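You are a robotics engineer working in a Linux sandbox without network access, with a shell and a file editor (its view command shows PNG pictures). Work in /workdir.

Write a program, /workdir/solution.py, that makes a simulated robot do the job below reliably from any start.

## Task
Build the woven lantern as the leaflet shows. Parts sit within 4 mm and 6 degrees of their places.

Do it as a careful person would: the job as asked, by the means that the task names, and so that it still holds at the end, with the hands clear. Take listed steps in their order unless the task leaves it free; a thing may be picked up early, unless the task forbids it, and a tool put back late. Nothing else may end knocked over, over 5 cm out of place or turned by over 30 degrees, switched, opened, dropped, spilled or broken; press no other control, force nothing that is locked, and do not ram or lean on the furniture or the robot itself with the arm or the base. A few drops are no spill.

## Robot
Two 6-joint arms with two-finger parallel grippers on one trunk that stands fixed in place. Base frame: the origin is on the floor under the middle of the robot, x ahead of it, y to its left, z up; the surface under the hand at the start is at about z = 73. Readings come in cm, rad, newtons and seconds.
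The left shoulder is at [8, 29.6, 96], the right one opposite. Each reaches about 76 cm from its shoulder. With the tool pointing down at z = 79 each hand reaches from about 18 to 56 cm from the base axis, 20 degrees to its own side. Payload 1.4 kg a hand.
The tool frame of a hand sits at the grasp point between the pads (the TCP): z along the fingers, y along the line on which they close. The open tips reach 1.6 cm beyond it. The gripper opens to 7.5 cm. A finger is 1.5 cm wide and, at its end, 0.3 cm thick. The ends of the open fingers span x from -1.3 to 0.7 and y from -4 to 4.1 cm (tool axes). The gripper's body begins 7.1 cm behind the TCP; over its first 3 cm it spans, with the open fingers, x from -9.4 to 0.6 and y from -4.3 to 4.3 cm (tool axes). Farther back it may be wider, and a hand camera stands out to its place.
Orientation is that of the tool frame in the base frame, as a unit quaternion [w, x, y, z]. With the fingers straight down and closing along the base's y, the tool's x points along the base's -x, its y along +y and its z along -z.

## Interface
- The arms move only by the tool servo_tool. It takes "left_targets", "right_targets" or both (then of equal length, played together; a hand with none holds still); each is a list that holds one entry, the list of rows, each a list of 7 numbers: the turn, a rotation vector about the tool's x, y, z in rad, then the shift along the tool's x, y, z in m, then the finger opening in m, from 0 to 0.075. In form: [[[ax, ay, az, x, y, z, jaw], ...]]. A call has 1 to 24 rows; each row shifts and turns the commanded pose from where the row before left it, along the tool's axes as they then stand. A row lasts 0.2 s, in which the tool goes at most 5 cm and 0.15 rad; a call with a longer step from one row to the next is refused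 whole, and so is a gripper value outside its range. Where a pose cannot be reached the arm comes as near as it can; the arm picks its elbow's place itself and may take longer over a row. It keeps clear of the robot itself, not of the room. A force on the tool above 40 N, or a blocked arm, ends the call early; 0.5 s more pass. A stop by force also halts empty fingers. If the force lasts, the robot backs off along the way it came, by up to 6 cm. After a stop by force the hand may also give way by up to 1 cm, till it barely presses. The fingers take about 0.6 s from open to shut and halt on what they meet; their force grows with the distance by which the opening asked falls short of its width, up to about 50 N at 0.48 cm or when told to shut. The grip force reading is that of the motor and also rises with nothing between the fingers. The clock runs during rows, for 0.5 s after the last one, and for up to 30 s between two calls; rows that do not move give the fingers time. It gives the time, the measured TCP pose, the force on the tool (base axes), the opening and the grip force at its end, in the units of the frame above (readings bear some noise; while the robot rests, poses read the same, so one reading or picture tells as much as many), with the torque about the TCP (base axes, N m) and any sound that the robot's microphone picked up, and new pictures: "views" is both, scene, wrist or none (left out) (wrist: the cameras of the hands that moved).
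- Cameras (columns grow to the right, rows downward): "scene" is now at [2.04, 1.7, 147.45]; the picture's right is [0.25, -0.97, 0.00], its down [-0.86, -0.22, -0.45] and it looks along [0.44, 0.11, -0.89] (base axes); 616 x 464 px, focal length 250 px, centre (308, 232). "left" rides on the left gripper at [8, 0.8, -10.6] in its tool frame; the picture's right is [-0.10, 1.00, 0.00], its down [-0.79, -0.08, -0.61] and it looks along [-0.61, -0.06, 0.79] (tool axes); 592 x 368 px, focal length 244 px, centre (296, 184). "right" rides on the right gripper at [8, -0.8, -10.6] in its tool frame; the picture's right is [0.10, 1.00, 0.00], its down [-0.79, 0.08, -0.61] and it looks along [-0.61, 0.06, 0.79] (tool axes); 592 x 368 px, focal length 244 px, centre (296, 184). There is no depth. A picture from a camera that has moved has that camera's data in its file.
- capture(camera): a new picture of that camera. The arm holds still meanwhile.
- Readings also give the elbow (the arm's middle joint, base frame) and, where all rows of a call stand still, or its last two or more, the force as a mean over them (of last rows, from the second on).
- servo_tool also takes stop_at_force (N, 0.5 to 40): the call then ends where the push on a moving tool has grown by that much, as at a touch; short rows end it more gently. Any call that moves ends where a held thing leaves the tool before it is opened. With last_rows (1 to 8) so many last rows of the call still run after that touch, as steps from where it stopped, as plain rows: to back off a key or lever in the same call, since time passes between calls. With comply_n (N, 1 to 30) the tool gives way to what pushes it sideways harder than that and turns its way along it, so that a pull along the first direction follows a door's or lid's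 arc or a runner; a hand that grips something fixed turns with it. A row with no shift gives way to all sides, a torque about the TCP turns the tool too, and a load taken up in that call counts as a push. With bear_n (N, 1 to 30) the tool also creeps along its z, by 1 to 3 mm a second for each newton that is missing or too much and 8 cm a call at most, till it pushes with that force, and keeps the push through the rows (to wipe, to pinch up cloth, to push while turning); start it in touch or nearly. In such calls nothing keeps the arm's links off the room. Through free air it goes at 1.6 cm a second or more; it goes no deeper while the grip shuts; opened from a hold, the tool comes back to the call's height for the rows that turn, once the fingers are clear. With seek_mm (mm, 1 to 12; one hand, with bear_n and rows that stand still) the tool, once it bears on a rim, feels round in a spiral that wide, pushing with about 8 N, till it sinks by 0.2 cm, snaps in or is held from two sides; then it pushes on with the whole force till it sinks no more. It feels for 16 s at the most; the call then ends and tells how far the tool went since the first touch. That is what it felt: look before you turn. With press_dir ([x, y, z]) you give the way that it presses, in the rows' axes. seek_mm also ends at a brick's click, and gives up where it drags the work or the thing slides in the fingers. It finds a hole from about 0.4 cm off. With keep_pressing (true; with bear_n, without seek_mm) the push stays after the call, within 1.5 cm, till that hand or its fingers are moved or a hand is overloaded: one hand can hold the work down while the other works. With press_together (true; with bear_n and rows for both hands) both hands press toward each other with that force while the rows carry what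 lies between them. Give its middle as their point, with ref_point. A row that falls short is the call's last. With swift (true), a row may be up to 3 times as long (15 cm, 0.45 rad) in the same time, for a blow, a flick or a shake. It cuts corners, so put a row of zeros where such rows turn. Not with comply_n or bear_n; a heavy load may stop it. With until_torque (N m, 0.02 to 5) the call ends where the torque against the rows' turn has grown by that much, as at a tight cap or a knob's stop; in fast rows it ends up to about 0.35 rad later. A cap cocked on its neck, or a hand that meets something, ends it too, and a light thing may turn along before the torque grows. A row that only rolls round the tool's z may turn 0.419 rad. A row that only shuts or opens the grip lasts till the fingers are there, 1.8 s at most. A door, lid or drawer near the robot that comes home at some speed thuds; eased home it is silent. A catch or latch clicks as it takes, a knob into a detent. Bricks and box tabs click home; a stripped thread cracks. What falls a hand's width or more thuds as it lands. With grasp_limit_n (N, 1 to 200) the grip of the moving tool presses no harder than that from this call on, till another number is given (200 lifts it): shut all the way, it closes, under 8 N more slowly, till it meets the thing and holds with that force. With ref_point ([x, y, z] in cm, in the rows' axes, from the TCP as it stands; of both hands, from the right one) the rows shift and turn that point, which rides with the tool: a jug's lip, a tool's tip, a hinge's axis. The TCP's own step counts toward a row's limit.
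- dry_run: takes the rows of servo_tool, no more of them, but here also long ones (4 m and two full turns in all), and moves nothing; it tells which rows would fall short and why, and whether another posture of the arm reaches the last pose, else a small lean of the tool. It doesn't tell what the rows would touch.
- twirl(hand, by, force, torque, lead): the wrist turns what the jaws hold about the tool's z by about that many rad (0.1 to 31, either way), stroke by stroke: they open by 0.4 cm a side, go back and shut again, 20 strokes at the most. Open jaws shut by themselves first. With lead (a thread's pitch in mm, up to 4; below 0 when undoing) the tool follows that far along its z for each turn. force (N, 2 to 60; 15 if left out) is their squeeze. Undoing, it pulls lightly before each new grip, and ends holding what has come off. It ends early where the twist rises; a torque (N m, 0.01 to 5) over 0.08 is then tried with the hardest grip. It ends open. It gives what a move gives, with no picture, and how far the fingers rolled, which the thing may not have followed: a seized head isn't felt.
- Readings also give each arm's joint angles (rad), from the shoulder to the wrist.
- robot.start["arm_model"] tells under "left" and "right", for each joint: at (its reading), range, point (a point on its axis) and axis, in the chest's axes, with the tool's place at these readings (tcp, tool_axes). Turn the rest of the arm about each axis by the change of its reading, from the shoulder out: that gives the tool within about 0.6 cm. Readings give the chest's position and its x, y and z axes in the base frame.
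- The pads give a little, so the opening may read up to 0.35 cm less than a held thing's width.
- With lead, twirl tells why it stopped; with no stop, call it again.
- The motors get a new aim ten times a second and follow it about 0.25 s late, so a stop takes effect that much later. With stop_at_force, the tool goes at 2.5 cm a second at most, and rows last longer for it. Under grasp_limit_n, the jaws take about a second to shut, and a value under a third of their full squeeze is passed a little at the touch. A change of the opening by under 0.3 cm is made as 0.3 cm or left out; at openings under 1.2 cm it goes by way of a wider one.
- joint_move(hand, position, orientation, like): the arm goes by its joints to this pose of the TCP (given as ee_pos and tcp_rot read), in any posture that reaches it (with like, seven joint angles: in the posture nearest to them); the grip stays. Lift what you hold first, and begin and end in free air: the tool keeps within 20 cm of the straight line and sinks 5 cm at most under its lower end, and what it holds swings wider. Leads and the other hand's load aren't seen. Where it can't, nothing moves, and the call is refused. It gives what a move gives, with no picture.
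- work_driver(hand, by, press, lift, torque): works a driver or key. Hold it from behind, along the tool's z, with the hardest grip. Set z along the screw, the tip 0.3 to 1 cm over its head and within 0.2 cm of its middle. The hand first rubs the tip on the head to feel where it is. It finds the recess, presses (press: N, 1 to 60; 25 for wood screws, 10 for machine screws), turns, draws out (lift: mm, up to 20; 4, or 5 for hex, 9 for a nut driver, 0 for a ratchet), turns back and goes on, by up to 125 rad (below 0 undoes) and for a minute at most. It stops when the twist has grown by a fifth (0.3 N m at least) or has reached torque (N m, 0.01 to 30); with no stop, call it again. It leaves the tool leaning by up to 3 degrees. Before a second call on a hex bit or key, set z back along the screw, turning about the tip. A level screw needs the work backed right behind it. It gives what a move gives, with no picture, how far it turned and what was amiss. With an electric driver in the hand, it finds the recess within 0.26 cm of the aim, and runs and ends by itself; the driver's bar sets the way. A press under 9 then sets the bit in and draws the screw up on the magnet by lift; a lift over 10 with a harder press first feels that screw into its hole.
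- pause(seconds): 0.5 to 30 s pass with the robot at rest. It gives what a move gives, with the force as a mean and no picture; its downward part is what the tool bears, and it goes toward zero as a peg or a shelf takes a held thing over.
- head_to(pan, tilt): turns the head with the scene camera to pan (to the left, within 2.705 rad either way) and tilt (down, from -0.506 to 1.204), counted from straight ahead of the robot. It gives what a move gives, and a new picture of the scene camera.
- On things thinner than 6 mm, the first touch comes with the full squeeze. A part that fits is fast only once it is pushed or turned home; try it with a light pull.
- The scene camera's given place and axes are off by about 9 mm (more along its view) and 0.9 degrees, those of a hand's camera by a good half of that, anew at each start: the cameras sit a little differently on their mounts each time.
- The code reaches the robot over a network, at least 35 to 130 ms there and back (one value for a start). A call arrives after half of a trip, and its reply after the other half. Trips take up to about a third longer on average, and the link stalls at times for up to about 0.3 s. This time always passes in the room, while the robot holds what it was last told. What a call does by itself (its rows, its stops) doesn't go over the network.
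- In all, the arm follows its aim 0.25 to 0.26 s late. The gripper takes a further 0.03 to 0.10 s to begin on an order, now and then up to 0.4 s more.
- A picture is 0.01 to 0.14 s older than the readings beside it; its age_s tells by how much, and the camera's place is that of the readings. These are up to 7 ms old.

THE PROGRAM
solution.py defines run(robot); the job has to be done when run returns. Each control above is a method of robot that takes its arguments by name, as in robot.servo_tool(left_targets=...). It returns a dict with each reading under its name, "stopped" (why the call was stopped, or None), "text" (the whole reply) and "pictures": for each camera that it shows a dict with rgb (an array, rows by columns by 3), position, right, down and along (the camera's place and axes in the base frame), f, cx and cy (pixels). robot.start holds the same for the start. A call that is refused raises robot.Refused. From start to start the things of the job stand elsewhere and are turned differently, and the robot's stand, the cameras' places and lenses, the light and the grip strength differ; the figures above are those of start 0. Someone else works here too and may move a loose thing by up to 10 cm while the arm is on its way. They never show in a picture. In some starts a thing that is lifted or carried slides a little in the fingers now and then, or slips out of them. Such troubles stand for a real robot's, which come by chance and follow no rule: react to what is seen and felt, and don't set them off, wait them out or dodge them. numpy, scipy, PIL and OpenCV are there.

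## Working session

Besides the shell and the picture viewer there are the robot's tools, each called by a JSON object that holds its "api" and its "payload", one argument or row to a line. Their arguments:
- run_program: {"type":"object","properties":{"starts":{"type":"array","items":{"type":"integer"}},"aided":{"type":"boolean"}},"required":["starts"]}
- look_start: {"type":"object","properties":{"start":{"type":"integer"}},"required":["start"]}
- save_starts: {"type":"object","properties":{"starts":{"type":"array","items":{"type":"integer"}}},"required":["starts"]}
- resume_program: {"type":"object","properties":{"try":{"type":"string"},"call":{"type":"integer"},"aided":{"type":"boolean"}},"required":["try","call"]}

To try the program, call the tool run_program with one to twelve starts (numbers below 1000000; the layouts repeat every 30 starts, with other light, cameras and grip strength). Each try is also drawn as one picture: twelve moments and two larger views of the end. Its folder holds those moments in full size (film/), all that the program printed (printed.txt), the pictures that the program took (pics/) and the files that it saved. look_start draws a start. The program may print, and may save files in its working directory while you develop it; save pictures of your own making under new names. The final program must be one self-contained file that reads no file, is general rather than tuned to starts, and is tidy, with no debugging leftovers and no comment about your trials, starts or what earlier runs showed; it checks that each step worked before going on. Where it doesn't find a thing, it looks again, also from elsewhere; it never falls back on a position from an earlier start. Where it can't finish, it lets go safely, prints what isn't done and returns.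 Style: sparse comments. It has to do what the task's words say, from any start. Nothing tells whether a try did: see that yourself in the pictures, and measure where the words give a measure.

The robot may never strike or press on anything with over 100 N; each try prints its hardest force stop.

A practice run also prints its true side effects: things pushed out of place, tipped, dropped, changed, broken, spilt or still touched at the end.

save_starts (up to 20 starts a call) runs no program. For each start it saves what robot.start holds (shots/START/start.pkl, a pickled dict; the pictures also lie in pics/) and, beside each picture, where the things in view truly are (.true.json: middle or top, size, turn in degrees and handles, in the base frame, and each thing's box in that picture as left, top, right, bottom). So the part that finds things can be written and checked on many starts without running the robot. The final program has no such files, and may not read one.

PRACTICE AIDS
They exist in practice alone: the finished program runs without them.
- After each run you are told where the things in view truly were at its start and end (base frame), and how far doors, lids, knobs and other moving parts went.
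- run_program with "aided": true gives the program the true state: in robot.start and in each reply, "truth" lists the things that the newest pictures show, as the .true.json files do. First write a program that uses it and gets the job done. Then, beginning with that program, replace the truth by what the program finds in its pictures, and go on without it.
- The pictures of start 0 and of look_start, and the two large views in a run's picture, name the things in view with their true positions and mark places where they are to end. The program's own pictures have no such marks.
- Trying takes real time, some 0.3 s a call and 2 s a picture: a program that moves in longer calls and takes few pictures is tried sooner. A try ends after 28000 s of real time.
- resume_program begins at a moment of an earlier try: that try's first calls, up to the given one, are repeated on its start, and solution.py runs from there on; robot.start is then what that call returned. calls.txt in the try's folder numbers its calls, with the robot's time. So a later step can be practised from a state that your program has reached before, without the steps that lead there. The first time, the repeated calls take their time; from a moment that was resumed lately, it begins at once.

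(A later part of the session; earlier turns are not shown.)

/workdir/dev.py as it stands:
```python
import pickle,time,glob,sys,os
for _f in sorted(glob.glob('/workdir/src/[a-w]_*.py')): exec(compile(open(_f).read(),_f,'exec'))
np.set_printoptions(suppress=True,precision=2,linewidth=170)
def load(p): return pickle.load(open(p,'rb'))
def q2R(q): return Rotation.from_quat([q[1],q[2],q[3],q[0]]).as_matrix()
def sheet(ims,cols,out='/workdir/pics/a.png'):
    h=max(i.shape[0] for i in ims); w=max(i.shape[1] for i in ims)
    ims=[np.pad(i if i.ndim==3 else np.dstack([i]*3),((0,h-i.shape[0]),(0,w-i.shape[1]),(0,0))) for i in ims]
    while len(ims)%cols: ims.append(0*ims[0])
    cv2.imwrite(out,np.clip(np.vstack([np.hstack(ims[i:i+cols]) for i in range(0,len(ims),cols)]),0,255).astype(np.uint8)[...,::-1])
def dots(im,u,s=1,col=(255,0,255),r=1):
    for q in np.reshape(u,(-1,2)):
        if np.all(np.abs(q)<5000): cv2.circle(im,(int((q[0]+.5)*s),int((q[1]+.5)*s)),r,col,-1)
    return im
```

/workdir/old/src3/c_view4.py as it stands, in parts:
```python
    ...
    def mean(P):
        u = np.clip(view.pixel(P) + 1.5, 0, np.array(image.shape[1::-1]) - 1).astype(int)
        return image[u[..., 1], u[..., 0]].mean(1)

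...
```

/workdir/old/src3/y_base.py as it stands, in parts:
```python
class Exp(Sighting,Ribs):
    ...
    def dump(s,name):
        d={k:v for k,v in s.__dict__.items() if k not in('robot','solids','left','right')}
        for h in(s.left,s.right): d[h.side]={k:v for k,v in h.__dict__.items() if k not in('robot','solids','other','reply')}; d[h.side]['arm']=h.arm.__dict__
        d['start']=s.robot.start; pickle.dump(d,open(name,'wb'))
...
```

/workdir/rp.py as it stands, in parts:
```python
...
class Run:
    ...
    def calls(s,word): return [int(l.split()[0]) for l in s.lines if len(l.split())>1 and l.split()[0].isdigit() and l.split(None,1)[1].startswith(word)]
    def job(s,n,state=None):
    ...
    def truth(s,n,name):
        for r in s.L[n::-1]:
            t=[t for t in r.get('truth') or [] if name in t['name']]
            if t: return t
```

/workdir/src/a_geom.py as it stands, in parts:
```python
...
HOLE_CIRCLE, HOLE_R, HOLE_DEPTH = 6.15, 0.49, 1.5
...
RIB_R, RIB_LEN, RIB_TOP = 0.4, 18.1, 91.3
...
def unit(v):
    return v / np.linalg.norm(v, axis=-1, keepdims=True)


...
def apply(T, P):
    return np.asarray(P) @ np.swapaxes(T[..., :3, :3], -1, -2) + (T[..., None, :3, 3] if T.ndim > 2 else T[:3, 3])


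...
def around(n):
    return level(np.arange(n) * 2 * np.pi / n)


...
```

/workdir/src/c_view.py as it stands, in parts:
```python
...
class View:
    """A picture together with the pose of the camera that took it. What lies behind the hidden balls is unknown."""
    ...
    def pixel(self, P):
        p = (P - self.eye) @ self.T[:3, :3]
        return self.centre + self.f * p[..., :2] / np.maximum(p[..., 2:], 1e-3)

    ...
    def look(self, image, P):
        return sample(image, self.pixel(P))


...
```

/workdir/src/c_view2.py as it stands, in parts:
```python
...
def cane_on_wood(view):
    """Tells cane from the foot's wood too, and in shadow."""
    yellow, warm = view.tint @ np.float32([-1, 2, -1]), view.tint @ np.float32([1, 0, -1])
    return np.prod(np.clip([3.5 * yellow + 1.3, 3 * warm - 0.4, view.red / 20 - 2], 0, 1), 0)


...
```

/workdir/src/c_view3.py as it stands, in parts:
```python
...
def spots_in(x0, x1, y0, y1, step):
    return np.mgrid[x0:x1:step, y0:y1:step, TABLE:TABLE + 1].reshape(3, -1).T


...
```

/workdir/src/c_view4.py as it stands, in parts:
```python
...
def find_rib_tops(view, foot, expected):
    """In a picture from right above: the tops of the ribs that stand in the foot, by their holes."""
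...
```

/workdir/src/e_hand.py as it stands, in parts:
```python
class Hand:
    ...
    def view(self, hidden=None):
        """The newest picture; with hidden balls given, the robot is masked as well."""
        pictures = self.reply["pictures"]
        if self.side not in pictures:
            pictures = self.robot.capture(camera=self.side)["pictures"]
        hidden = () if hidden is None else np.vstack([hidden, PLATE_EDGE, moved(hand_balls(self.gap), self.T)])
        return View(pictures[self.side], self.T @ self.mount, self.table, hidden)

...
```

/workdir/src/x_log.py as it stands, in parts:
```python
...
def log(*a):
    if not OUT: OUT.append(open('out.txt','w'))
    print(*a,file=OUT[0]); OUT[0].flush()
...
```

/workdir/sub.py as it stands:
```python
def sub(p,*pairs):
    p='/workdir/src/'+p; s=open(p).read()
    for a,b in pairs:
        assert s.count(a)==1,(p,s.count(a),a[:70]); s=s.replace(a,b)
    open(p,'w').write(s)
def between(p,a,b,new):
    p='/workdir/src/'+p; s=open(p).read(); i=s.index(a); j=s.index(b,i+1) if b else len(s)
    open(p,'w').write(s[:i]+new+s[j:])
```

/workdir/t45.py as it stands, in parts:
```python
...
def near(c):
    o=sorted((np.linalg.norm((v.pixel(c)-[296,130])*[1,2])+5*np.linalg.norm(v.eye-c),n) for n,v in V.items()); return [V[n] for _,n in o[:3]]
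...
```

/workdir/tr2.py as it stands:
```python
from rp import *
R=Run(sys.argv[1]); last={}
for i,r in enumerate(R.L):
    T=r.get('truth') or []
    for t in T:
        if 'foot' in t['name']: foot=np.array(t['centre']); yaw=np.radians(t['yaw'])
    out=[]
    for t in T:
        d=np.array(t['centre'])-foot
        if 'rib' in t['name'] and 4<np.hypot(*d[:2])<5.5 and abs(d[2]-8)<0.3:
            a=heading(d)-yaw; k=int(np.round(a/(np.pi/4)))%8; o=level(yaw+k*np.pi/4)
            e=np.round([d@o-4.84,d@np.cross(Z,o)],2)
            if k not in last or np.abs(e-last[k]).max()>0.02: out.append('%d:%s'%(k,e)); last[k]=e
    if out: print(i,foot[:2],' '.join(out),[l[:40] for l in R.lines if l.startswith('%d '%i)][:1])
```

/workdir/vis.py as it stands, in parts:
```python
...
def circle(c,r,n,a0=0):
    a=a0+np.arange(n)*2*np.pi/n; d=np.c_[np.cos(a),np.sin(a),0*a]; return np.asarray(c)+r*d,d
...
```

```bash
cd /workdir; cat src/c_view4.py; cat rp.py; python3 tr2.py 038_start69 | cut -c1-200 | head -40
```

```text
def in_the_open(P, eye, solids, beyond):
    """Which lines of sight to these points, and on for some way beyond them, pass all the solids."""
    rays = P + line(-22, beyond, 0.4)[:, None, None] * unit(P - eye)
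    return np.min([solid(rays).min(0) for solid in solids], 0) > 0.05


def anchor(views, foot, screens):
    """The foot's place by its rim, and the fit's quality; each view is then turned to show it just there."""
    rims = {}
    for view in views:
        image, least, P, along, out = next(foot_rim(view, apply(inv(foot), view.eye), 0))
        seen = in_the_open(apply(foot, P + 0.3 * out), view.eye, screens, 0)
        rims[view] = [(image, least, P[seen], along[seen], out[seen])]
    outline = lambda view, *_: rims[view]
    foot, qualities = fit_outline(views, foot, outline, (8, 6, 4), [1e-4] * 3 + [1, 1, 1e-3])[0], []
    for view in views:
        T, _, quality = fit_outline([view], foot, outline, (5, 3, 2), [0.01] * 3 + [0.01] * 3, apply(inv(foot), view.eye))
        view.T = foot @ inv(T) @ view.T
        qualities.append(quality)
    return foot, min(qualities)


def find_stacked_part(views, shape, seat, others):
    """How far a part lies off its seat in the lantern, and the fit's quality."""
    sides = {}
    for view in views:
        P, along, off = shape.edges(view.eye - seat[:3, 3], 128, 0.4)
        outer, inner = (in_the_open(seat[:3, 3] + P + 0.4 * off, view.eye, others, beyond) for beyond in (22, 0))
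        inner &= (np.sum(P * off * [1, 1, 0], 1) < 0) & (P[:, 2] > 2) & (shape.tint[1] > 0)
        sides[view] = [(image, least, P[seen], along[seen], off[seen])
                       for image, least, seen in ((view.rgb @ shape.mix, 10, outer), (-view.rgb[..., 2], 20, inner))]
    T, _, quality = fit_outline(views, seat, lambda view, *_: sides[view], (8, 6, 4, 3), [1e-4] * 3 + [0.5, 0.5, 0.01])
    return offset(seat, T)[3:], quality


def ribs_show(views, shape, seat):
    """Whether the ribs are seen where the near wall of this part should hide them."""
    z, stripes = np.linspace(0.9, 2.3, 8)[:, None, None], []
    for view in views:
        wall = np.interp(z, *shape.profile.T[::-1]) * level(heading(view.eye - seat[:3, 3]) + np.arange(-1, 1, 0.02))
        stripes.append(np.nan_to_num(view.look(caneness(view), seat[:3, 3] + wall + z * Z)).mean(0))
    return np.percentile(stripes, 90) > 0.58


def find_rib_tops(view, foot, expected):
    """In a picture from right above: the tops of the ribs that stand in the foot, by their holes."""
    image, outs = np.log(view.rgb[..., 1] + 30), around(8) @ foot[:3, :3].T
    spots = spots_in(-4, 4, -4, 4, 0.04) * [1, 1, 0]
    spots = spots[np.abs(np.linalg.norm(spots, axis=1) - 2.8) < 1]
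    middle = np.r_[foot[:2, 3], RIB_TOP]
    image = np.maximum(image, np.nanpercentile(view.look(image, middle + spots), 30)) + 0.3 * cane_on_wood(view)
    inside, outside = (np.sort(view.look(image, middle + spots[:, None] + r * around(24))) for r in (0.3, 0.5))
    score, tops = np.nan_to_num(inside[:, :12].mean(1) - outside[:, :16].mean(1)), np.zeros((0, 3))
    least = max(0.28, 0.3 * score.max())
    while score.max() > least:
        tops = np.vstack([tops, spots[score.argmax()]])
        score[np.linalg.norm(spots - tops[-1], axis=1) < 0.7] = 0
    match = outs @ unit(tops).T + 0.1 * np.isin(range(8), list(expected))[:, None]
    return {int(hole): middle + tops[k] for hole, k in zip(*linear_sum_assignment(match, maximize=True))}


from dev import *
class Stub:
    class Refused(Exception): pass
class Run:
    def __init__(s,name):
        s.L=load('/workdir/runs/%s/log.pkl'%name); s.S=load('/workdir/runs/%s/states.pkl'%name); s.name=name
        s.lines=open('/workdir/runs/%s/out.txt'%name).read().split('\n')
    def calls(s,word): return [int(l.split()[0]) for l in s.lines if len(l.split())>1 and l.split()[0].isdigit() and l.split(None,1)[1].startswith(word)]
    def job(s,n,state=None):
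        r=Stub(); r.start=s.L[0]; J=Job(r); J.note=lambda *a: print('   ',*a)
        k=max(k for k in s.S if k<=n) if state is None else state
        d=pickle.loads(s.S[k])
        for h in J.hands:
            e=d.pop(h.side); h.arm.__dict__.update(e.pop('arm')); h.__dict__.update(e); h.take(s.L[n])
        J.__dict__.update(d)
        if isinstance(J.holes,set): J.holes={h:0 for h in J.holes}
        if k: J.furnish()
        return J
    def truth(s,n,name):
        for r in s.L[n::-1]:
            t=[t for t in r.get('truth') or [] if name in t['name']]
            if t: return t
57 [40.4  9. ] 4:[ 0.12 -0.03] ['57    in -0.97 -1.16 [-0.15  0.04 -0.02]']
59 [40.5  9. ] 4:[ 0.04 -0.08] ['59    in -1.47 -1.38 [-0.1   0.01 -0.01]']
62 [40.5  9. ] 4:[-0.04 -0.14] ['62    top [ 0.03  0.07 -0.  ]']
63 [40.5  9. ] 4:[-0.32 -0.09] []
84 [40.5  9. ] 5:[ 0.14 -0.05] ['84    in -0.81 -1.11 [-0.19 -0.07 -0.03]']
90 [40.5  9. ] 5:[ 0.04 -0.03] ['90    top [ 0.04 -0.03  0.01]']
91 [40.5  9. ] 5:[-0.37 -0.05] []
92 [40.5  9. ] 5:[-0.33  0.14] []
126 [40.5  9. ] 3:[-0.05 -0.01] ['126    in -1.36 -1.41 [-0.08  0.15 -0.03']
128 [40.5  9. ] 5:[-0.35  0.04] ['128    in -1.86 -1.72 [-0.01  0.08 -0.01']
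131 [40.5  9. ] 3:[-0.27 -0.07] []
163 [40.5  9. ] 4:[-0.26 -0.17] ['163    in -1.11 -1.04 [-0.06  0.05  0.  ']
165 [40.5  9. ] 6:[-0.15  0.03] ['165    in -1.61 -1.47 [-0.01  0.   -0.  ']
166 [40.5  9. ] 6:[-0.1  -0.06] ['166    in -1.86 -1.69 [-0.1  0.1  0. ] 6']
168 [40.5  9. ] 6:[-0.15  0.03] ['168    top [-0.12 -0.12 -0.03]']
170 [40.5  9. ] 5:[-0.33 -0.37] 6:[-0.29  0.05] []
171 [40.5  9. ] 3:[-0.37 -0.05] []
205 [40.5  9. ] 4:[-0.35 -0.23] 2:[-0.01 -0.  ] ['205    in -1.34 -1.38 [ 0.02  0.02 -0.  ']
209 [40.5  9. ] 2:[-0.1  -0.06] ['209    top [ 0.    0.03 -0.01]']
210 [40.5  9. ] 3:[-0.35  0.04] 2:[-0.24 -0.03] []
211 [40.5  9. ] 2:[-0.35 -0.23] []
245 [40.5  9. ] 5:[-0.35 -0.47] 1:[-0.04  0.08] 2:[-0.32 -0.09] ['245    in -1.3 -1.28 [-0.07  0.04  0.01]']
249 [40.5  9. ] 2:[-0.24 -0.03] ['249    top [ 0.1   0.01 -0.02]']
250 [40.5  9. ] 1:[-0.25  0.02] 2:[-0.32 -0.09] []
280 [40.5  9. ] 4:[-0.29 -0.31] ['280    in -0.64 -0.65 [-0.1   0.03  0.02']
284 [40.5  9. ] 0:[-0.07  0.08] ['284    in -1.64 -1.58 [-0.15  0.05  0.03']
287 [40.5  9. ] 0:[-0.15  0.03] ['287    top [ 0.08 -0.04 -0.02]']
324 [40.5  9. ] 0:[-0.24 -0.03] []
328 [40.5  9. ] 0:[-0.29  0.05] []
336 [40.5  9. ] 0:[-0.24 -0.03] []
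338 [40.5  9. ] 4:[-0.37 -0.36] []
371 [40.5  9. ] 0:[-0.21  0.11] []
372 [40.5  9. ] 2:[-0.24 -0.03] []
421 [40.5  9. ] 3:[-0.33  0.14] 2:[-0.29  0.05] []
```

```bash
cd /workdir; cat src/f_calib.py
```

```text
class Sighting:
    """The steps that tell where the things and the hands truly are."""

    def furnish(self):
        """Builds the room's solids from what is known."""
        self.solids.clear()
        self.solids["table"] = lambda P: P[..., 2] - TABLE
        self.solids["sill"] = lambda P: 82 - P[..., 0]
        self.solids["leaflet"] = leaflet_solid(self.leaflet)
        self.solids["foot"] = drum(self.foot[:3, 3], FOOT_R, FOOT_TOP + 0.2)
        self.solids["ring"] = drum(self.foot[:3, 3], 2.4, RING_TOP + 5.7 * ("candle" in self.placed))
        self.solids["block"] = box(self.rack @ pose(-2.5 * Z), RACK_PLATE + 2.5 * Z)
        self.solids.update({("rack", slot): rib_solid(self.racked(slot)) for slot in self.slots})
        self.solids.update({("rib", hole): rib_solid(self.planted(hole)) for hole in self.holes})
        self.solids.update({name: SHAPES[name].solid(self.seat(name)) for name in self.placed})
        self.solids.update({name: SHAPES[name].solid(T) for name, T in self.at.items()})

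    def scene_views(self):
        for hand in self.hands:
            hand.park()
        for pan, tilt in ((0.25, 1.0), (0, 1.1), (0.5, 0.9)):
            picture = self.robot.head_to(pan=pan, tilt=tilt)["pictures"]["scene"]
            yield View(picture, shifted(View(picture).T, self.scene_error))

    def table_views(self, hidden=NO_BALLS):
        """The hands' pictures from all over the table, each with the spot that it is aimed at; the middle first."""
        for spot in sorted(spots_in(22, 60, -30, 62, 18), key=lambda spot: np.linalg.norm(spot[:2] - [38, 10])):
            hand = self.left if spot[1] > -20 else self.right
            self.ready(hand)
            if self.look_at(hand, spot, 0, 0.1, 22):
                yield hand.view(hidden), spot

    def get_bearings(self):
        """Finds everything with the scene camera, then calibrates the left hand on the foot and the rack."""
        self.scene_error = np.zeros(3)
        for view in self.scene_views():
            found, rack, leaflet = search_table(view, SHAPES), search_rack(view), search_leaflet(view)
            if "foot" in found and rack is not None and leaflet is not None:
                break
        else:
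            raise Trouble("the foot, the rack or the leaflet is not to be seen")
        self.foot, self.rack, self.leaflet = shifted(found.pop("foot"), (FOOT_TOP - TABLE) * Z), rack, leaflet
        self.at, seen = found, self.foot
        self.furnish()
        self.foot, self.rack = self.calibrate_hand(self.left, [
            (self.foot, find_foot, ((0, 0, 17), (0.7, 0.35, 14), (0, 0.6, 16), (-0.7, 0.35, 14))),
            (self.rack, find_rack, ((0, 0.3, 20), (0.5, 0.6, 19)))], [0.02, 1, 1])
        self.scene_error = offset(seen, self.foot)[3:]
        self.note("bearings", self.foot[:3, 3], self.rack[:3, 3], self.scene_error, list(found))
        self.leaflet = shifted(leaflet, self.scene_error)
        self.at = {name: shifted(T, self.scene_error) for name, T in found.items()}
        self.furnish()

    def ready(self, hand):
        """Makes way for this hand, and calibrates it on the rack before its first use."""
        hand.other.park()
        if not hand.calibrated:
            views = (0, 0.15, 22), (0.7, 0.45, 19), (0, 0.7, 20), (-0.7, 0.45, 19)
            self.calibrate_hand(hand, [(self.rack, find_rack, views)], [0.002, 0.05, 0.05])

    def calibrate_hand(self, hand, marks, doubt):
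        """Looks at marks, given as (pose, finder, views), from several sides; returns their poses."""
        fingers = fit_fingers(View(self.robot.start["pictures"][hand.side], hand.nominal_mount), hand.first_gap)
        hand.mount, sightings, poses = inv(fingers[0]) @ hand.nominal_mount, [], [mark[0] for mark in marks]
        for mark, (_, find, views) in enumerate(marks):
            for yaw, tilt, distance in views:
                if self.look_at(hand, poses[mark][:3, 3], yaw, tilt, distance):
                    view = hand.view()
                    T, information, quality = find(view, poses[mark])
                    self.note("sight", hand.side, mark, offset(poses[mark], T), quality)
                    if quality > 0.5:
                        sightings.append((mark, hand.read, view.T, T, information))
                        hand.mount, poses, misfit = calibrate(hand.arm, hand.nominal_mount, fingers, sightings, poses, doubt)
            if 2 * sum(sighting[0] == mark for sighting in sightings) < len(views):
                raise Trouble("the hand's camera does not find the foot or the rack")
        self.note("zero", np.degrees(hand.arm.zero), hand.arm.shift, misfit)
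        if misfit > 2.5:
            raise Trouble("the sightings do not agree")
        hand.calibrated = True
        return poses

    def lookout(self, hand, spot, yaw, tilt, distance, ignore=()):
        """Angles from which the hand's camera sees the spot well, as near as may be to the pose asked."""
        changes = np.mgrid[-1.6:1.61:0.4, -0.8:0.81:0.2, 0:13:4].reshape(3, -1).T
        screens = [solid for name, solid in self.solids.items() if name not in ignore and name[0] not in ("rib", "rack")]
        for swing, more, farther in changes[np.argsort(np.abs(changes) @ [1.1, 1.3, 0.07], kind="stable")]:
            R = attitude(hand.arm.bearing(spot) + yaw + swing, tilt + more)
            T = pose(spot - R @ [-2, 0, distance + farther], R)
            sight = line(spot + 2 * Z, (T @ hand.mount)[:3, 3], 1.0)[4:]
            if min(solid(sight).min() for solid in screens) > 1 and PLATE(sight).min() > 3:
                q = hand.arm.ik(T, spare=0.1)
                if q is not None and hand.clearance(q, jaw=7.5) > (2 if hand.calibrated else 4):
                    return q
        return None

    def look_at(self, hand, *where):
        q = self.lookout(hand, *where)
        if q is not None:
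            hand.travel(q, 1.8 if hand.calibrated else 3.5, jaw=7.5, rest=1, picture=True)
        return q is not None

    def locate(self, hand, name):
        """Takes a close look at a loose part, and further looks if it does not lie as it should."""
        near, views, score = self.at[name], [], 0
        for yaw, distance in ((0, 13), (0.8, 20), (-0.8, 20)):
            if score < 0.6 and self.look_at(hand, near[:3, 3], yaw, 0.3, distance, [name]):
                views.append(hand.view(NO_BALLS))
                T, score = find_part(views[-1], SHAPES[name], near, 4)
                self.note("locate", hand.side, name, offset(near, T)[3:], score)
        del self.at[name]
        if score < 0.6 and views:
            taken = [*self.at.values(), *map(self.seat, self.placed)]
            T, score = find_fallen_part(views, SHAPES[name], near, taken)
            self.note("fallen", name, T[:3, 3], T[:3, 2], score)
        if score > 0.52:
            self.at[name] = T
        self.furnish()
        return name in self.at

    def survey(self, name=None):
        """Looks for all loose parts anew, and for the named one from other places too."""
        names = [other for other in list(SHAPES)[1:] if other not in self.placed]
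        for view in itertools.chain(self.scene_views(), (view for view, _ in self.table_views())):
            found = search_table(view, names)
            free = lambda T: min(self.solids[thing](T[:3, 3] + Z) for thing in ("foot", "block", "leaflet")) > 0
            self.at.update({other: T for other, T in found.items() if free(T)})
            self.furnish()
            self.note("survey", {n: T[:2, 3] for n, T in found.items()})
            if name is None or name in self.at:
                return
            names = [name]
        raise Trouble(f"the {name} is nowhere to be seen")

    def lantern_views(self):
        """Pictures of the lantern from two sides, set right by the foot's rim."""
        hand, where = self.left, (0.3, 25, self.lantern())
        self.ready(hand)
        views = [hand.view(NO_BALLS) for yaw in (0.8, -0.8) if self.look_at(hand, self.foot[:3, 3], yaw, *where)]
        foot, quality = anchor(views, self.foot, [self.solids[name] for name in self.placed])
        self.note("anchor", offset(self.foot, foot)[3:5], round(quality, 2))
        if len(views) < 2 or quality < 0.2:
            raise Trouble("the foot is not in its place")
        self.foot = foot
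        self.furnish()
        return views

    def apex_view(self):
        """A picture from the point that the ribs lean toward."""
        hand, options = self.left, []
        self.ready(hand)
        for z, yaw, tilt in itertools.product((106.5, 108, 109.5), np.arange(-2.25, 2.3, 0.25), (-0.28, -0.35, -0.5)):
            R = attitude(hand.arm.bearing(self.foot[:3, 3]) + yaw, tilt)
            T = pose([*self.foot[:2, 3], z] - R @ hand.mount[:3, 3], R)
            options.append((0.1 * abs(yaw) + 0.02 * abs(z - 108) + 0.2 * abs(tilt + 0.35), [T], T))
        T, room = hand.choose(options, 2.2, jaw=7.5)
        if room < 1.2:
            raise Trouble("the lantern cannot be seen from above")
        hand.go(T, jaw=7.5, rest=1, picture=True)
        return hand.view()

    def refind_foot(self):
        """Looks for the foot round its last place. Once a band hides its holes, only its rim is to be trusted."""
        self.ready(self.left)
        bare = len(self.placed) < 2
        for yaw in (0, 0.7, -0.7):
            if self.look_at(self.left, self.foot[:3, 3], yaw, 0.3, 20, self.lantern()):
                T, _, quality = find_foot(self.left.view(), self.foot, 11)
                self.note("foot", offset(self.foot, turned_like(T, self.foot)), quality)
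                if quality > (0.4 if bare else 0.2):
                    facing = turned_like(T, self.foot) if bare else self.foot
                    self.foot = pose([*T[:2, 3], FOOT_TOP], turn(heading(facing[:3, 0]) * Z))
                    self.furnish()
                    return self.count_ribs() if bare else self.lantern_views()
        raise Trouble("the foot is not to be seen")
```

```bash
cd /workdir; cat > q.py <<'E'
from rp import *
R=Run('038_start69'); ims=[]
for n in (173,213,253,291):
    J=R.job(n); v=J.left.view()
    tops=find_rib_tops(v,J.foot,[0,1,5,6,7])
    im=np.clip(v.rgb,0,255).astype(np.uint8).copy()
    c=v.pixel(np.r_[J.foot[:2,3],RIB_TOP]).astype(int)
    k=3; w=70
    x0,y0=max(c[0]-w,0),max(c[1]-w,0)
    crop=cv2.resize(im[y0:y0+2*w,x0:x0+2*w],None,fx=k,fy=k,interpolation=cv2.INTER_CUBIC)
    for h,P in tops.items():
        p=(v.pixel(P)-[x0,y0]+.5)*k; cv2.circle(crop,tuple(p.astype(int)),3,(255,0,0),-1); cv2.putText(crop,str(h),tuple(p.astype(int)+12),0,.6,(0,0,255),2)
    ims.append(crop)
sheet(ims,2)
E
python3 q.py
```

```text
(no output)
```

View /workdir/pics/a.png

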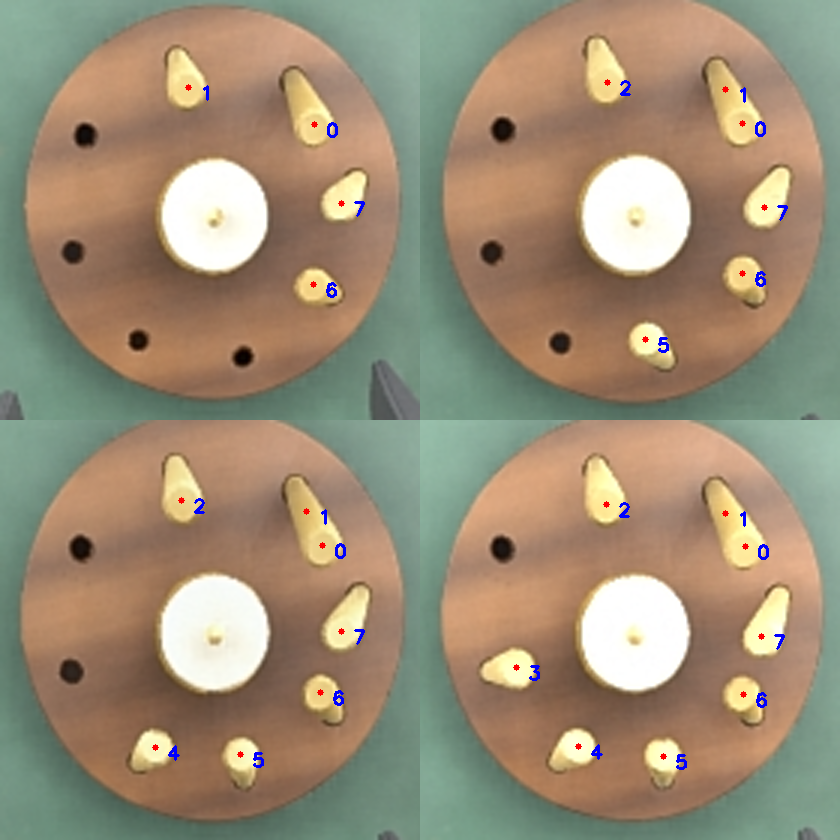

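```bash
cd /workdir; cat t60.py; ls runs | tail -22 | tr '\n' ' '; ls *.pkl; grep -n "def cane_on_wood" -A8 src/*.py; grep -n "class View" -A45 src/c_view.py
```

```text
from dev import *
for s in load('apex.pkl'):
    n=len(find_rib_tops(View(s['pic'],s['T'],s['table']),s['foot'],s['holes']))
    if n!=s['k']: print(s['name'],n,s['k'])
026_start39 026_start48 027_start44 027_start83 028_start35 028_start37 029_start50 029_start59 030_start50 031_start66 031_start73 032_start61 032_start74 033_start61 034_start61 035_start61 036_start104 036_start91 037_start100 037_start113 038_start69 038_start89 apex.pkl
guard.pkl
hover.pkl
lays.pkl
leaf.pkl
stack.pkl
src/c_view2.py:5:def cane_on_wood(view):
src/c_view2.py-6-    """Tells cane from the foot's wood too, and in shadow."""
src/c_view2.py-7-    yellow, warm = view.tint @ np.float32([-1, 2, -1]), view.tint @ np.float32([1, 0, -1])
src/c_view2.py-8-    return np.prod(np.clip([3.5 * yellow + 1.3, 3 * warm - 0.4, view.red / 20 - 2], 0, 1), 0)
src/c_view2.py-9-
src/c_view2.py-10-
src/c_view2.py-11-def rib_score(view, image, tops, tips):
src/c_view2.py-12-    """How well ribs with these ends match the picture: along their length, at the top and at the tip."""
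src/c_view2.py-13-    down = unit(tips - tops)[..., None, :]
7:class View:
8-    """A picture together with the pose of the camera that took it. What lies behind the hidden balls is unknown."""
9-
10-    def __init__(self, picture, T=None, table=None, hidden=()):
11-        self.rgb = picture["rgb"].astype(np.float32)
12-        self.f, self.centre = picture["f"], np.array([picture["cx"], picture["cy"]]) - 0.5
13-        axes = np.stack([picture["right"], picture["down"], picture["along"]], 1)
14-        self.T = pose(picture["position"], turn(turn_of(axes))) if T is None else T
15-        table = table_colour(picture) if table is None else table
16-        mask = np.zeros(self.rgb.shape[:2], np.uint8)
17-        for ball in hidden:
18-            depth = (ball[:3] - self.eye) @ self.T[:3, 2]
19-            if depth > 2 * ball[3]:
20-                cv2.circle(mask, self.pixel(ball[:3]).round().astype(int).tolist(), int(self.f * ball[3] / depth) + 4, 1, -1)
21-        self.rgb[mask > 0] = np.nan
22-        self.red = self.rgb[..., 0]
23-        self.green = self.rgb[..., 1] - self.red
24-        self.cane = self.rgb[..., 1] - 1.08 * table[1] / table[2] * self.rgb[..., 2]
25-        self.tint = np.log((self.rgb + 5) / (table + 5))
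26-        warm, dark = (self.tint[..., 0] - self.tint[..., 1] - 0.04) / 0.1, (-self.tint[..., 1] - 0.4) / 0.25
27-        self.thing = np.clip(np.maximum(warm, dark), 0, 1)
28-
29-    @property
30-    def eye(self):
31-        return self.T[:3, 3]
32-
33-    def pixel(self, P):
34-        p = (P - self.eye) @ self.T[:3, :3]
35-        return self.centre + self.f * p[..., :2] / np.maximum(p[..., 2:], 1e-3)
36-
37-    def ray(self, u):
38-        u = (np.asarray(u) - self.centre) / self.f
39-        return unit(np.concatenate([u, np.ones(u.shape[:-1] + (1,))], -1) @ self.T[:3, :3].T)
40-
41-    def on_level(self, u, z):
42-        ray = self.ray(u)
43-        return self.eye + ray * (z - self.eye[2]) / ray[..., 2:]
44-
45-    def look(self, image, P):
46-        return sample(image, self.pixel(P))
47-
48-
49-def sample(image, u):
50-    if image.ndim == 3:
51-        return np.stack([sample(image[..., k], u) for k in range(image.shape[2])], -1)
52-    return ndimage.map_coordinates(image, [u[..., 1], u[..., 0]], order=1, cval=np.nan)
```

```bash
cd /workdir; cat > t68.py <<'E'
# builds apex2.pkl: all count views with the truly filled holes
from rp import *
import os,sys
D=load('apex2.pkl') if os.path.exists('apex2.pkl') else []
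done={d['run'] for d in D}
for name in sorted(os.listdir('runs')):
    if name<'026' or name in done or name[:3] in('030','033','034','035') or not os.path.exists('runs/%s/states.pkl'%name): continue
    R=Run(name)
    if not R.L[0].get('truth'): continue
    for n in R.calls('count'):
        try: J=R.job(n)
        except Exception as e: print(name,n,e); continue
        if 'left' not in R.L[n]['pictures']: continue
        v=J.left.view(); ft=R.truth(n,'foot')[0]; c=np.array(ft.get('middle',ft.get('centre')))
        ribs=[np.array(t['middle']) for t in R.truth(n,'rib')]
        outs=around(8)@J.foot[:3,:3].T
        filled=sorted(int(np.argmax(outs@(p-c))) for p in ribs if abs(p[2]-82.5)<0.3 and abs(np.linalg.norm((p-c)[:2])-4.6)<0.6)
        D.append(dict(run=name,n=n,pic=R.L[n]['pictures']['left'],T=v.T,table=J.left.table,foot=J.foot,holes=list(J.holes),filled=filled,placed=len(J.placed),shift=np.linalg.norm((c-J.foot[:3,3])[:2])))
pickle.dump(D,open('apex2.pkl','wb')); print(len(D))
E
python3 t68.py
cat > t69.py <<'E'
from dev import *
E_,F_=[],[]
for s in load('apex2.pkl'):
    v=View(s['pic'],s['T'],s['table']); foot=s['foot']
    holes=apply(foot,HOLE_CIRCLE*around(8)); near=spots_in(-.5,.51,-.5,.51,0.1)*[1,1,0]
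    P=holes[:,None,None]+near[:,None]
    core=v.look(v.red,P+0.25*around(8)).max(-1); ring=np.percentile(v.look(v.red,P+0.8*around(12)),20,axis=-1)
    r=np.nanmin((core+10)/(ring+10),1)
    for h in range(8): (F_ if h in s['filled'] else E_).append((round(float(r[h]),2),s['run'],s['n'],h,s['placed'],round(s['shift'],1)))
print(len(E_),len(F_)); print(*sorted(E_)[-14:],sep='\n'); print(); print(*sorted(F_)[:8],sep='\n'); print(np.percentile([e[0] for e in E_],[5,50,95]),np.percentile([e[0] for e in F_],[5,50,95]))
E
python3 t69.py
```

```text
Traceback (most recent call last):
  File "/workdir/t68.py", line 15, in <module>
    ribs=[np.array(t['middle']) for t in R.truth(n,'rib')]
                   ~^^^^^^^^^^
KeyError: 'middle'
Traceback (most recent call last):
  File "/workdir/t69.py", line 3, in <module>
    for s in load('apex2.pkl'):
             ~~~~^^^^^^^^^^^^^
  File "/workdir/dev.py", line 4, in load
    def load(p): return pickle.load(open(p,'rb'))
                                    ~~~~^^^^^^^^
FileNotFoundError: [Errno 2] No such file or directory: 'apex2.pkl'
```

```bash
cd /workdir; python3 -c "
from rp import *
R=Run('038_start69'); print(R.truth(291,'rib')[0], R.truth(291,'foot')[0])"; sed -i "s/t\['middle'\]/t['centre']/" t68.py; python3 t68.py; python3 t69.py
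```

```text
{'name': 'cane rib', 'centre': [44.1, 6.2, 82.5], 'size': [0.8, 0.8, 18.1], 'yaw': 67.0, 'tilt': 13, 'foot_top_z': [73.6, 91.4]} {'name': 'drilled lantern foot', 'centre': [40.5, 9.0, 74.5], 'size': [16.0, 16.0, 3.1], 'yaw': 146.0, 'tilt': 0, 'foot_top_z': [73.0, 76.1]}
111
367 521
(0.64, '032_start74', 428, 3, 1, np.float64(0.8))
(0.77, '036_start91', 166, 4, 1, np.float64(1.0))
(0.8, '038_start69', 435, 2, 6, np.float64(1.0))
(0.95, '029_start59', 249, 4, 1, np.float64(0.9))
(0.98, '029_start59', 239, 4, 1, np.float64(0.9))
(0.98, '036_start91', 166, 5, 1, np.float64(1.0))
(0.99, '032_start74', 535, 5, 1, np.float64(0.6))
(1.03, '032_start74', 472, 5, 1, np.float64(0.6))
(1.03, '032_start74', 503, 5, 1, np.float64(0.6))
(1.04, '036_start91', 166, 3, 1, np.float64(1.0))
(1.05, '032_start74', 566, 5, 1, np.float64(0.6))
(1.06, '032_start74', 428, 5, 1, np.float64(0.8))
(1.07, '032_start74', 596, 5, 1, np.float64(0.6))
(1.09, '036_start91', 166, 2, 1, np.float64(1.0))

(0.7, '037_start113', 634, 0, 6, np.float64(0.2))
(0.71, '037_start113', 533, 0, 6, np.float64(0.2))
(0.77, '036_start104', 463, 6, 6, np.float64(0.5))
(0.78, '038_start69', 466, 1, 6, np.float64(1.0))
(0.79, '037_start113', 578, 1, 6, np.float64(0.2))
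(0.8, '037_start113', 606, 4, 6, np.float64(0.2))
(0.8, '037_start113', 634, 2, 6, np.float64(0.2))
(0.82, '036_start104', 532, 5, 6, np.float64(0.5))
[0.22 0.32 0.48] [0.93 1.02 1.4 ]
```

```bash
cd /workdir; cat > q.py <<'E'
from sub import *
between('c_view4.py','def find_rib_tops',None,'''def covered_holes(view, foot):
    """The holes of the foot that do not show as dark dots."""
    P = apply(foot, HOLE_CIRCLE * around(8))[:, None, None] + spots_in(-0.5, 0.5, -0.5, 0.5, 0.1)[:, None] * [1, 1, 0]
    core, rim = view.look(view.red, P + 0.25 * around(8)), view.look(view.red, P + 0.8 * around(12))
    return np.flatnonzero(~np.any(core.max(-1) + 10 < 0.58 * (np.percentile(rim, 20, axis=-1) + 10), 1))


def find_rib_tops(view, foot, expected):
    """In a picture from right above: the tops of the ribs that stand in the foot, by their holes."""
    image, holes = np.log(view.rgb[..., 1] + 30), covered_holes(view, foot)
    spots = spots_in(-4, 4, -4, 4, 0.04) * [1, 1, 0]
    spots = spots[np.abs(np.linalg.norm(spots, axis=1) - 2.8) < 1]
    middle, outs = np.r_[foot[:2, 3], RIB_TOP], around(8)[holes] @ foot[:3, :3].T
    image = np.maximum(image, np.nanpercentile(view.look(image, middle + spots), 30)) + 0.3 * cane_on_wood(view)
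    inside, outside = (np.sort(view.look(image, middle + spots[:, None] + r * around(24))) for r in (0.3, 0.5))
    score, tops = np.nan_to_num(inside[:, :12].mean(1) - outside[:, :16].mean(1)), np.zeros((0, 3))
    least = max(0.28, 0.3 * score.max())
    while score.max() > least and len(tops) < len(holes):
        top = spots[score.argmax()]
        if np.max(outs @ unit(top)) > np.cos(0.5):
            tops = np.vstack([tops, top])
        score[np.linalg.norm(spots - top, axis=1) < 0.7] = 0
    match = outs @ unit(tops).T + 0.1 * np.isin(holes, list(expected))[:, None]
    pairs = zip(*linear_sum_assignment(match, maximize=True))
    return {int(holes[i]): middle + tops[k] for i, k in pairs if outs[i] @ unit(tops[k]) > np.cos(0.55)}


''')
E
python3 q.py; grep -n "def spots_in" -A4 src/*.py
cat > t60.py <<'E'
from dev import *
bad=0
for s in load('apex2.pkl'):
    v=View(s['pic'],s['T'],s['table'])
    t=find_rib_tops(v,s['foot'],s['holes'])
    ang=max([np.arccos(unit((P-s['foot'][:3,3])*[1,1,0])@(s['foot'][:3,:3]@around(8)[h])) for h,P in t.items()],default=0)
    if sorted(t)!=s['filled'] or ang>0.33: print(s['run'],s['n'],sorted(t),s['filled'],round(ang,2))
E
python3 t60.py
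```

```text
src/c_view3.py:64:def spots_in(x0, x1, y0, y1, step):
src/c_view3.py-65-    return np.mgrid[x0:x1:step, y0:y1:step, TABLE:TABLE + 1].reshape(3, -1).T
src/c_view3.py-66-
src/c_view3.py-67-
src/c_view3.py-68-def matcher(view, tint):
029_start59 239 [0, 1, 2, 3, 5, 6, 7] [0, 1, 2, 3, 5, 6, 7] 0.36
032_start74 428 [0, 1, 3, 4, 6, 7] [0, 1, 4, 6, 7] 0.35
032_start74 472 [0, 1, 2, 4, 6, 7] [0, 1, 2, 4, 6, 7] 0.37
032_start74 503 [0, 1, 2, 4, 6, 7] [0, 1, 2, 4, 6, 7] 0.36
032_start74 535 [0, 1, 2, 4, 6, 7] [0, 1, 2, 4, 6, 7] 0.36
032_start74 566 [0, 1, 2, 4, 6, 7] [0, 1, 2, 4, 6, 7] 0.36
032_start74 596 [0, 1, 2, 4, 6, 7] [0, 1, 2, 4, 6, 7] 0.36
036_start104 572 [0, 1, 2, 3, 4, 5, 6, 7] [0, 1, 2, 3, 4, 5, 6, 7] 0.34
036_start91 166 [0, 1, 6] [0, 1, 6, 7] 0.35
038_start69 213 [0, 1, 5, 6, 7] [0, 1, 5, 6, 7] 0.36
038_start69 253 [0, 1, 4, 5, 6, 7] [0, 1, 4, 5, 6, 7] 0.39
038_start69 291 [0, 1, 3, 4, 5, 6, 7] [0, 1, 3, 4, 5, 6, 7] 0.39
038_start69 435 [0, 1, 3, 4, 5, 6, 7] [0, 1, 3, 4, 5, 6, 7] 0.36
038_start69 445 [0, 1, 3, 4, 5, 6, 7] [0, 1, 3, 4, 5, 6, 7] 0.39
038_start69 456 [0, 1, 3, 4, 5, 6, 7] [0, 1, 3, 4, 5, 6, 7] 0.37
038_start69 466 [0, 1, 3, 4, 5, 6, 7] [0, 1, 3, 4, 5, 6, 7] 0.36
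038_start69 477 [0, 1, 3, 4, 5, 6, 7] [0, 1, 3, 4, 5, 6, 7] 0.36
038_start69 487 [0, 1, 3, 4, 5, 6, 7] [0, 1, 3, 4, 5, 6, 7] 0.39
038_start89 213 [0, 1, 6, 7] [0, 1, 6, 7] 0.37
038_start89 244 [0, 1, 2, 6, 7] [0, 1, 2, 6, 7] 0.36
038_start89 279 [0, 1, 2, 5, 6, 7] [0, 1, 2, 5, 6, 7] 0.36
038_start89 315 [0, 1, 2, 3, 5, 6, 7] [0, 1, 2, 3, 5, 6, 7] 0.39
038_start89 352 [0, 1, 2, 3, 5, 6, 7] [0, 1, 2, 3, 5, 6, 7] 0.38
038_start89 388 [0, 1, 2, 3, 5, 6, 7] [0, 1, 2, 3, 5, 6, 7] 0.38
038_start89 424 [0, 1, 2, 3, 5, 6, 7] [0, 1, 2, 3, 5, 6, 7] 0.36
038_start89 461 [0, 1, 2, 3, 5, 6, 7] [0, 1, 2, 3, 5, 6, 7] 0.36
038_start89 499 [0, 1, 2, 3, 5, 6, 7] [0, 1, 2, 3, 5, 6, 7] 0.36
```

```bash
cd /workdir; awk '$1>=31 && $1<=150 || $1=="#"' runs/038_start89/out.txt | grep -vE "survey|   in |sight" | cut -c1-190 | head -70; python3 - <<'E'
from rp import *
R=Run('038_start89')
last=None
for n in list(range(40,135)):
    t=R.L[n].get('truth')
    if not t: continue
    r=[(x['centre'],x.get('tilt')) for x in t if 'rib' in x['name'] and not(x['centre'][2]==82.5 and x.get('tilt',0)<1)]
    if r!=last and (n<50 or n>92): print(n,r,R.L[n]['left_finger_gap'],R.L[n]['right_finger_gap'],R.L[n]['right_ee_pos'])
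    last=r
E
```

```text
31 rack left 3 [-0.    0.23 18.1 ] 1.8304192085064177
35 over 0 7.14 [ 0.07  0.08 -0.  ] 1.0 [ 5.01 -0.01 16.64] [-0.5  0.  -0.6] 0.83 True
  # 47 servo_tool stopped in row 1 (left hand): the held thing left the tool; the commanded pose is now the measured one ['stopped in row 1 (left hand): the held thing left the tool; the com
47 TROUBLE add_rib Trouble('the rib is not in the fingers')
53 foot [-0.    0.   -0.    0.03 -0.08 -0.12] 0.9241071428571429
54 count [0] [0.83]
55 rack left 2 [ 0.17  0.04 18.1 ] 1.7895012864462827
61 over 7 1.56 [ 0.12 -0.08 -0.  ] 1.0 [ 4.92  0.01 16.71] [-0.52 -0.   -0.55] 0.81 True
72 over 7 1.57 [ 0.13  0.18 -0.  ] 1.0 [ 4.92  0.   16.72] [-0.52 -0.   -0.55] 0.83 True
86    top [-0.25  0.18 -0.06]
87    top [-0.18  0.02 -0.03]
88    top [-0.06  0.02 -0.01]
92 count [0, 7] [0.96 0.1 ]
92 STEP add_rib
93 rack left 7 [ 0.21  0.35 18.1 ] 1.7499177651392268
97 TROUBLE add_rib Trouble('a rib does not go into its hole')
105 zero [ 0.34  0.19  0.1  -0.44 -0.15 -2.58] [ 0.12 -1.5   0.07] 0.5174651278945462
111 offer left [ 0.16 -0.8   0.06] [-0.   -0.    0.01] 1.3581257705016059
122 foot [ 0.    0.    0.    0.04 -0.   -0.13] 0.8973214285714286
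123 count [0, 7] [0.99 0.15]
  # 126 servo_tool stopped in row 9 (right hand): the held thing left the tool; the commanded pose is now the measured one ['heard: thud, thud', 'stopped in row 9 (right hand): the held thin
126 TROUBLE add_rib Trouble('the rib is not in the fingers')
132 foot [-0.    0.   -0.    0.05 -0.02 -0.1 ] 0.9017857142857143
133 count [0, 7] [0.97 0.08]
134 stray? [40.  6.] 0.16 [39.52 11.1 ]
135 stray? [40. 24.] 0.17 [43.24 14.28]
136 stray? [22.  6.] 0.19 [39.01  7.61]
137 stray? [58.  6.] 0.08 [64.05 22.86]
138 stray? [22. 24.] 0.2 [36.58 13.5 ]
139 stray? [ 40. -12.] 0.13 [ 25.84 -23.08]
140 rack left 1 [ 0.4  0.2 18.1] 1.5296931506578568
147 over 1 0.07 [-0.06  0.13 -0.  ] 1.0 [ 4.92 -0.04 16.51] [-0.57  0.   -0.74] 0.83 True
40 [([48.6, 16.9, 84.9], 9)] 0.65 7.5 [10.04, -53.85, 101.0]
41 [([48.6, 16.8, 84.6], 9)] 0.65 7.5 [10.04, -53.85, 101.0]
42 [([48.7, 16.8, 84.3], 9)] 0.65 7.5 [10.04, -53.85, 101.0]
43 [([49.0, 16.7, 84.3], 9)] 0.65 7.5 [10.04, -53.85, 101.0]
44 [([49.0, 16.7, 84.2], 9)] 0.65 7.5 [10.04, -53.85, 101.0]
45 [([49.1, 16.6, 84.1], 9)] 0.65 7.5 [10.04, -53.85, 101.0]
46 [([49.0, 16.6, 82.5], 11)] 0.74 7.5 [10.04, -53.85, 101.0]
47 [([48.9, 17.0, 82.5], 13)] 0.0 7.5 [10.04, -53.85, 101.0]
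48 [([48.9, 16.9, 82.5], 13)] 0.0 7.5 [10.05, -53.86, 101.0]
96 [([48.9, 16.9, 82.5], 13), ([47.3, 13.4, 82.5], 12), ([45.5, 3.3, 82.6], 0)] 0.68 7.5 [10.01, -53.81, 101.04]
97 [([48.9, 16.9, 82.5], 13), ([47.3, 13.4, 82.5], 12), ([45.1, 3.6, 86.2], 2)] 0.68 7.5 [10.01, -53.81, 101.04]
98 [([48.9, 16.9, 82.5], 13), ([47.3, 13.4, 82.5], 12), ([45.2, 3.7, 90.3], 3)] 0.68 7.5 [10.01, -53.81, 101.04]
100 [([48.9, 16.9, 82.5], 13), ([47.3, 13.4, 82.5], 12), ([12.5, 50.2, 92.5], 19)] 0.68 7.5 [9.95, -53.88, 105.07]
101 [([48.9, 16.9, 82.5], 13), ([47.3, 13.4, 82.5], 12), ([10.2, 49.3, 92.5], 21)] 0.68 7.5 [9.94, -53.89, 105.07]
102 [([48.9, 16.9, 82.5], 13), ([47.3, 13.4, 82.5], 12), ([10.1, 49.2, 92.5], 21)] 0.68 7.5 [38.42, -7.36, 97.6]
108 [([48.9, 16.9, 82.5], 13), ([47.3, 13.4, 82.5], 12), ([41.5, 2.5, 106.3], 87)] 0.68 7.5 [9.88, -53.9, 100.94]
109 [([48.9, 16.9, 82.5], 13), ([47.3, 13.4, 82.5], 12), ([40.2, 0.9, 107.0], 90)] 0.68 7.5 [9.89, -53.89, 100.94]
110 [([48.9, 16.9, 82.5], 13), ([47.3, 13.4, 82.5], 12), ([40.2, 0.9, 107.1], 90)] 0.68 2.85 [39.69, -13.95, 106.99]
118 [([48.9, 16.9, 82.5], 13), ([47.3, 13.4, 82.5], 12), ([40.2, 1.0, 107.1], 90)] 2.76 0.65 [39.86, -7.06, 107.3]
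119 [([48.9, 16.9, 82.5], 13), ([47.3, 13.4, 82.5], 12), ([10.3, -50.9, 92.9], 154)] 2.76 0.65 [10.71, -54.11, 100.71]
120 [([48.9, 16.9, 82.5], 13), ([47.3, 13.4, 82.5], 12), ([9.6, -50.5, 93.2], 154)] 2.76 0.65 [10.03, -53.82, 100.96]
122 [([48.9, 16.9, 82.5], 13), ([47.3, 13.4, 82.5], 12), ([9.6, -50.6, 93.3], 154)] 7.5 0.65 [10.02, -53.85, 100.99]
124 [([48.9, 16.9, 82.5], 13), ([47.3, 13.4, 82.5], 12), ([9.5, -50.6, 93.3], 154)] 7.5 0.65 [10.01, -53.86, 101.0]
126 [([48.9, 16.9, 82.5], 13), ([47.3, 13.4, 82.5], 12), ([19.0, -64.8, 74.7], 87)] 7.5 0.0 [29.12, -50.97, 99.99]
127 [([48.9, 16.9, 82.5], 13), ([47.3, 13.4, 82.5], 12), ([18.9, -64.8, 74.3], 84)] 7.5 0.0 [29.11, -50.95, 100.0]
```

```bash
cd /workdir; ls runs/038_start89/ runs/038_start89/film | head -40; python3 - <<'E'
from rp import *
R=Run('038_start89')
print({(t['name'],tuple(t['centre'])) for r in R.L[:140] for t in r.get('truth') or [] if t['centre'][1]<-28})
for n in range(126,133): print(n,list(R.L[n]['pictures']))
E
```

```text
runs/038_start89/:
calls.txt
film
film.png
log.pkl
out.txt
pics
printed.txt
solution.py
states.pkl

runs/038_start89/film:
00_0s.png
01_52s.png
02_101s.png
03_165s.png
04_251s.png
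05_398s.png
06_619s.png
07_776s.png
08_922s.png
09_1058s.png
10_1260s.png
11_1475s.png
{('cane rib', (18.9, -64.8, 74.3)), ('cane rib', (9.6, -50.5, 93.2)), ('cane rib', (9.5, -50.6, 93.3)), ('cane rib', (19.0, -64.8, 74.7)), ('cane rib', (9.6, -50.6, 93.3)), ('cane rib', (10.3, -50.9, 92.9))}
126 []
127 []
128 []
129 []
130 []
131 ['scene']
132 ['left']
```

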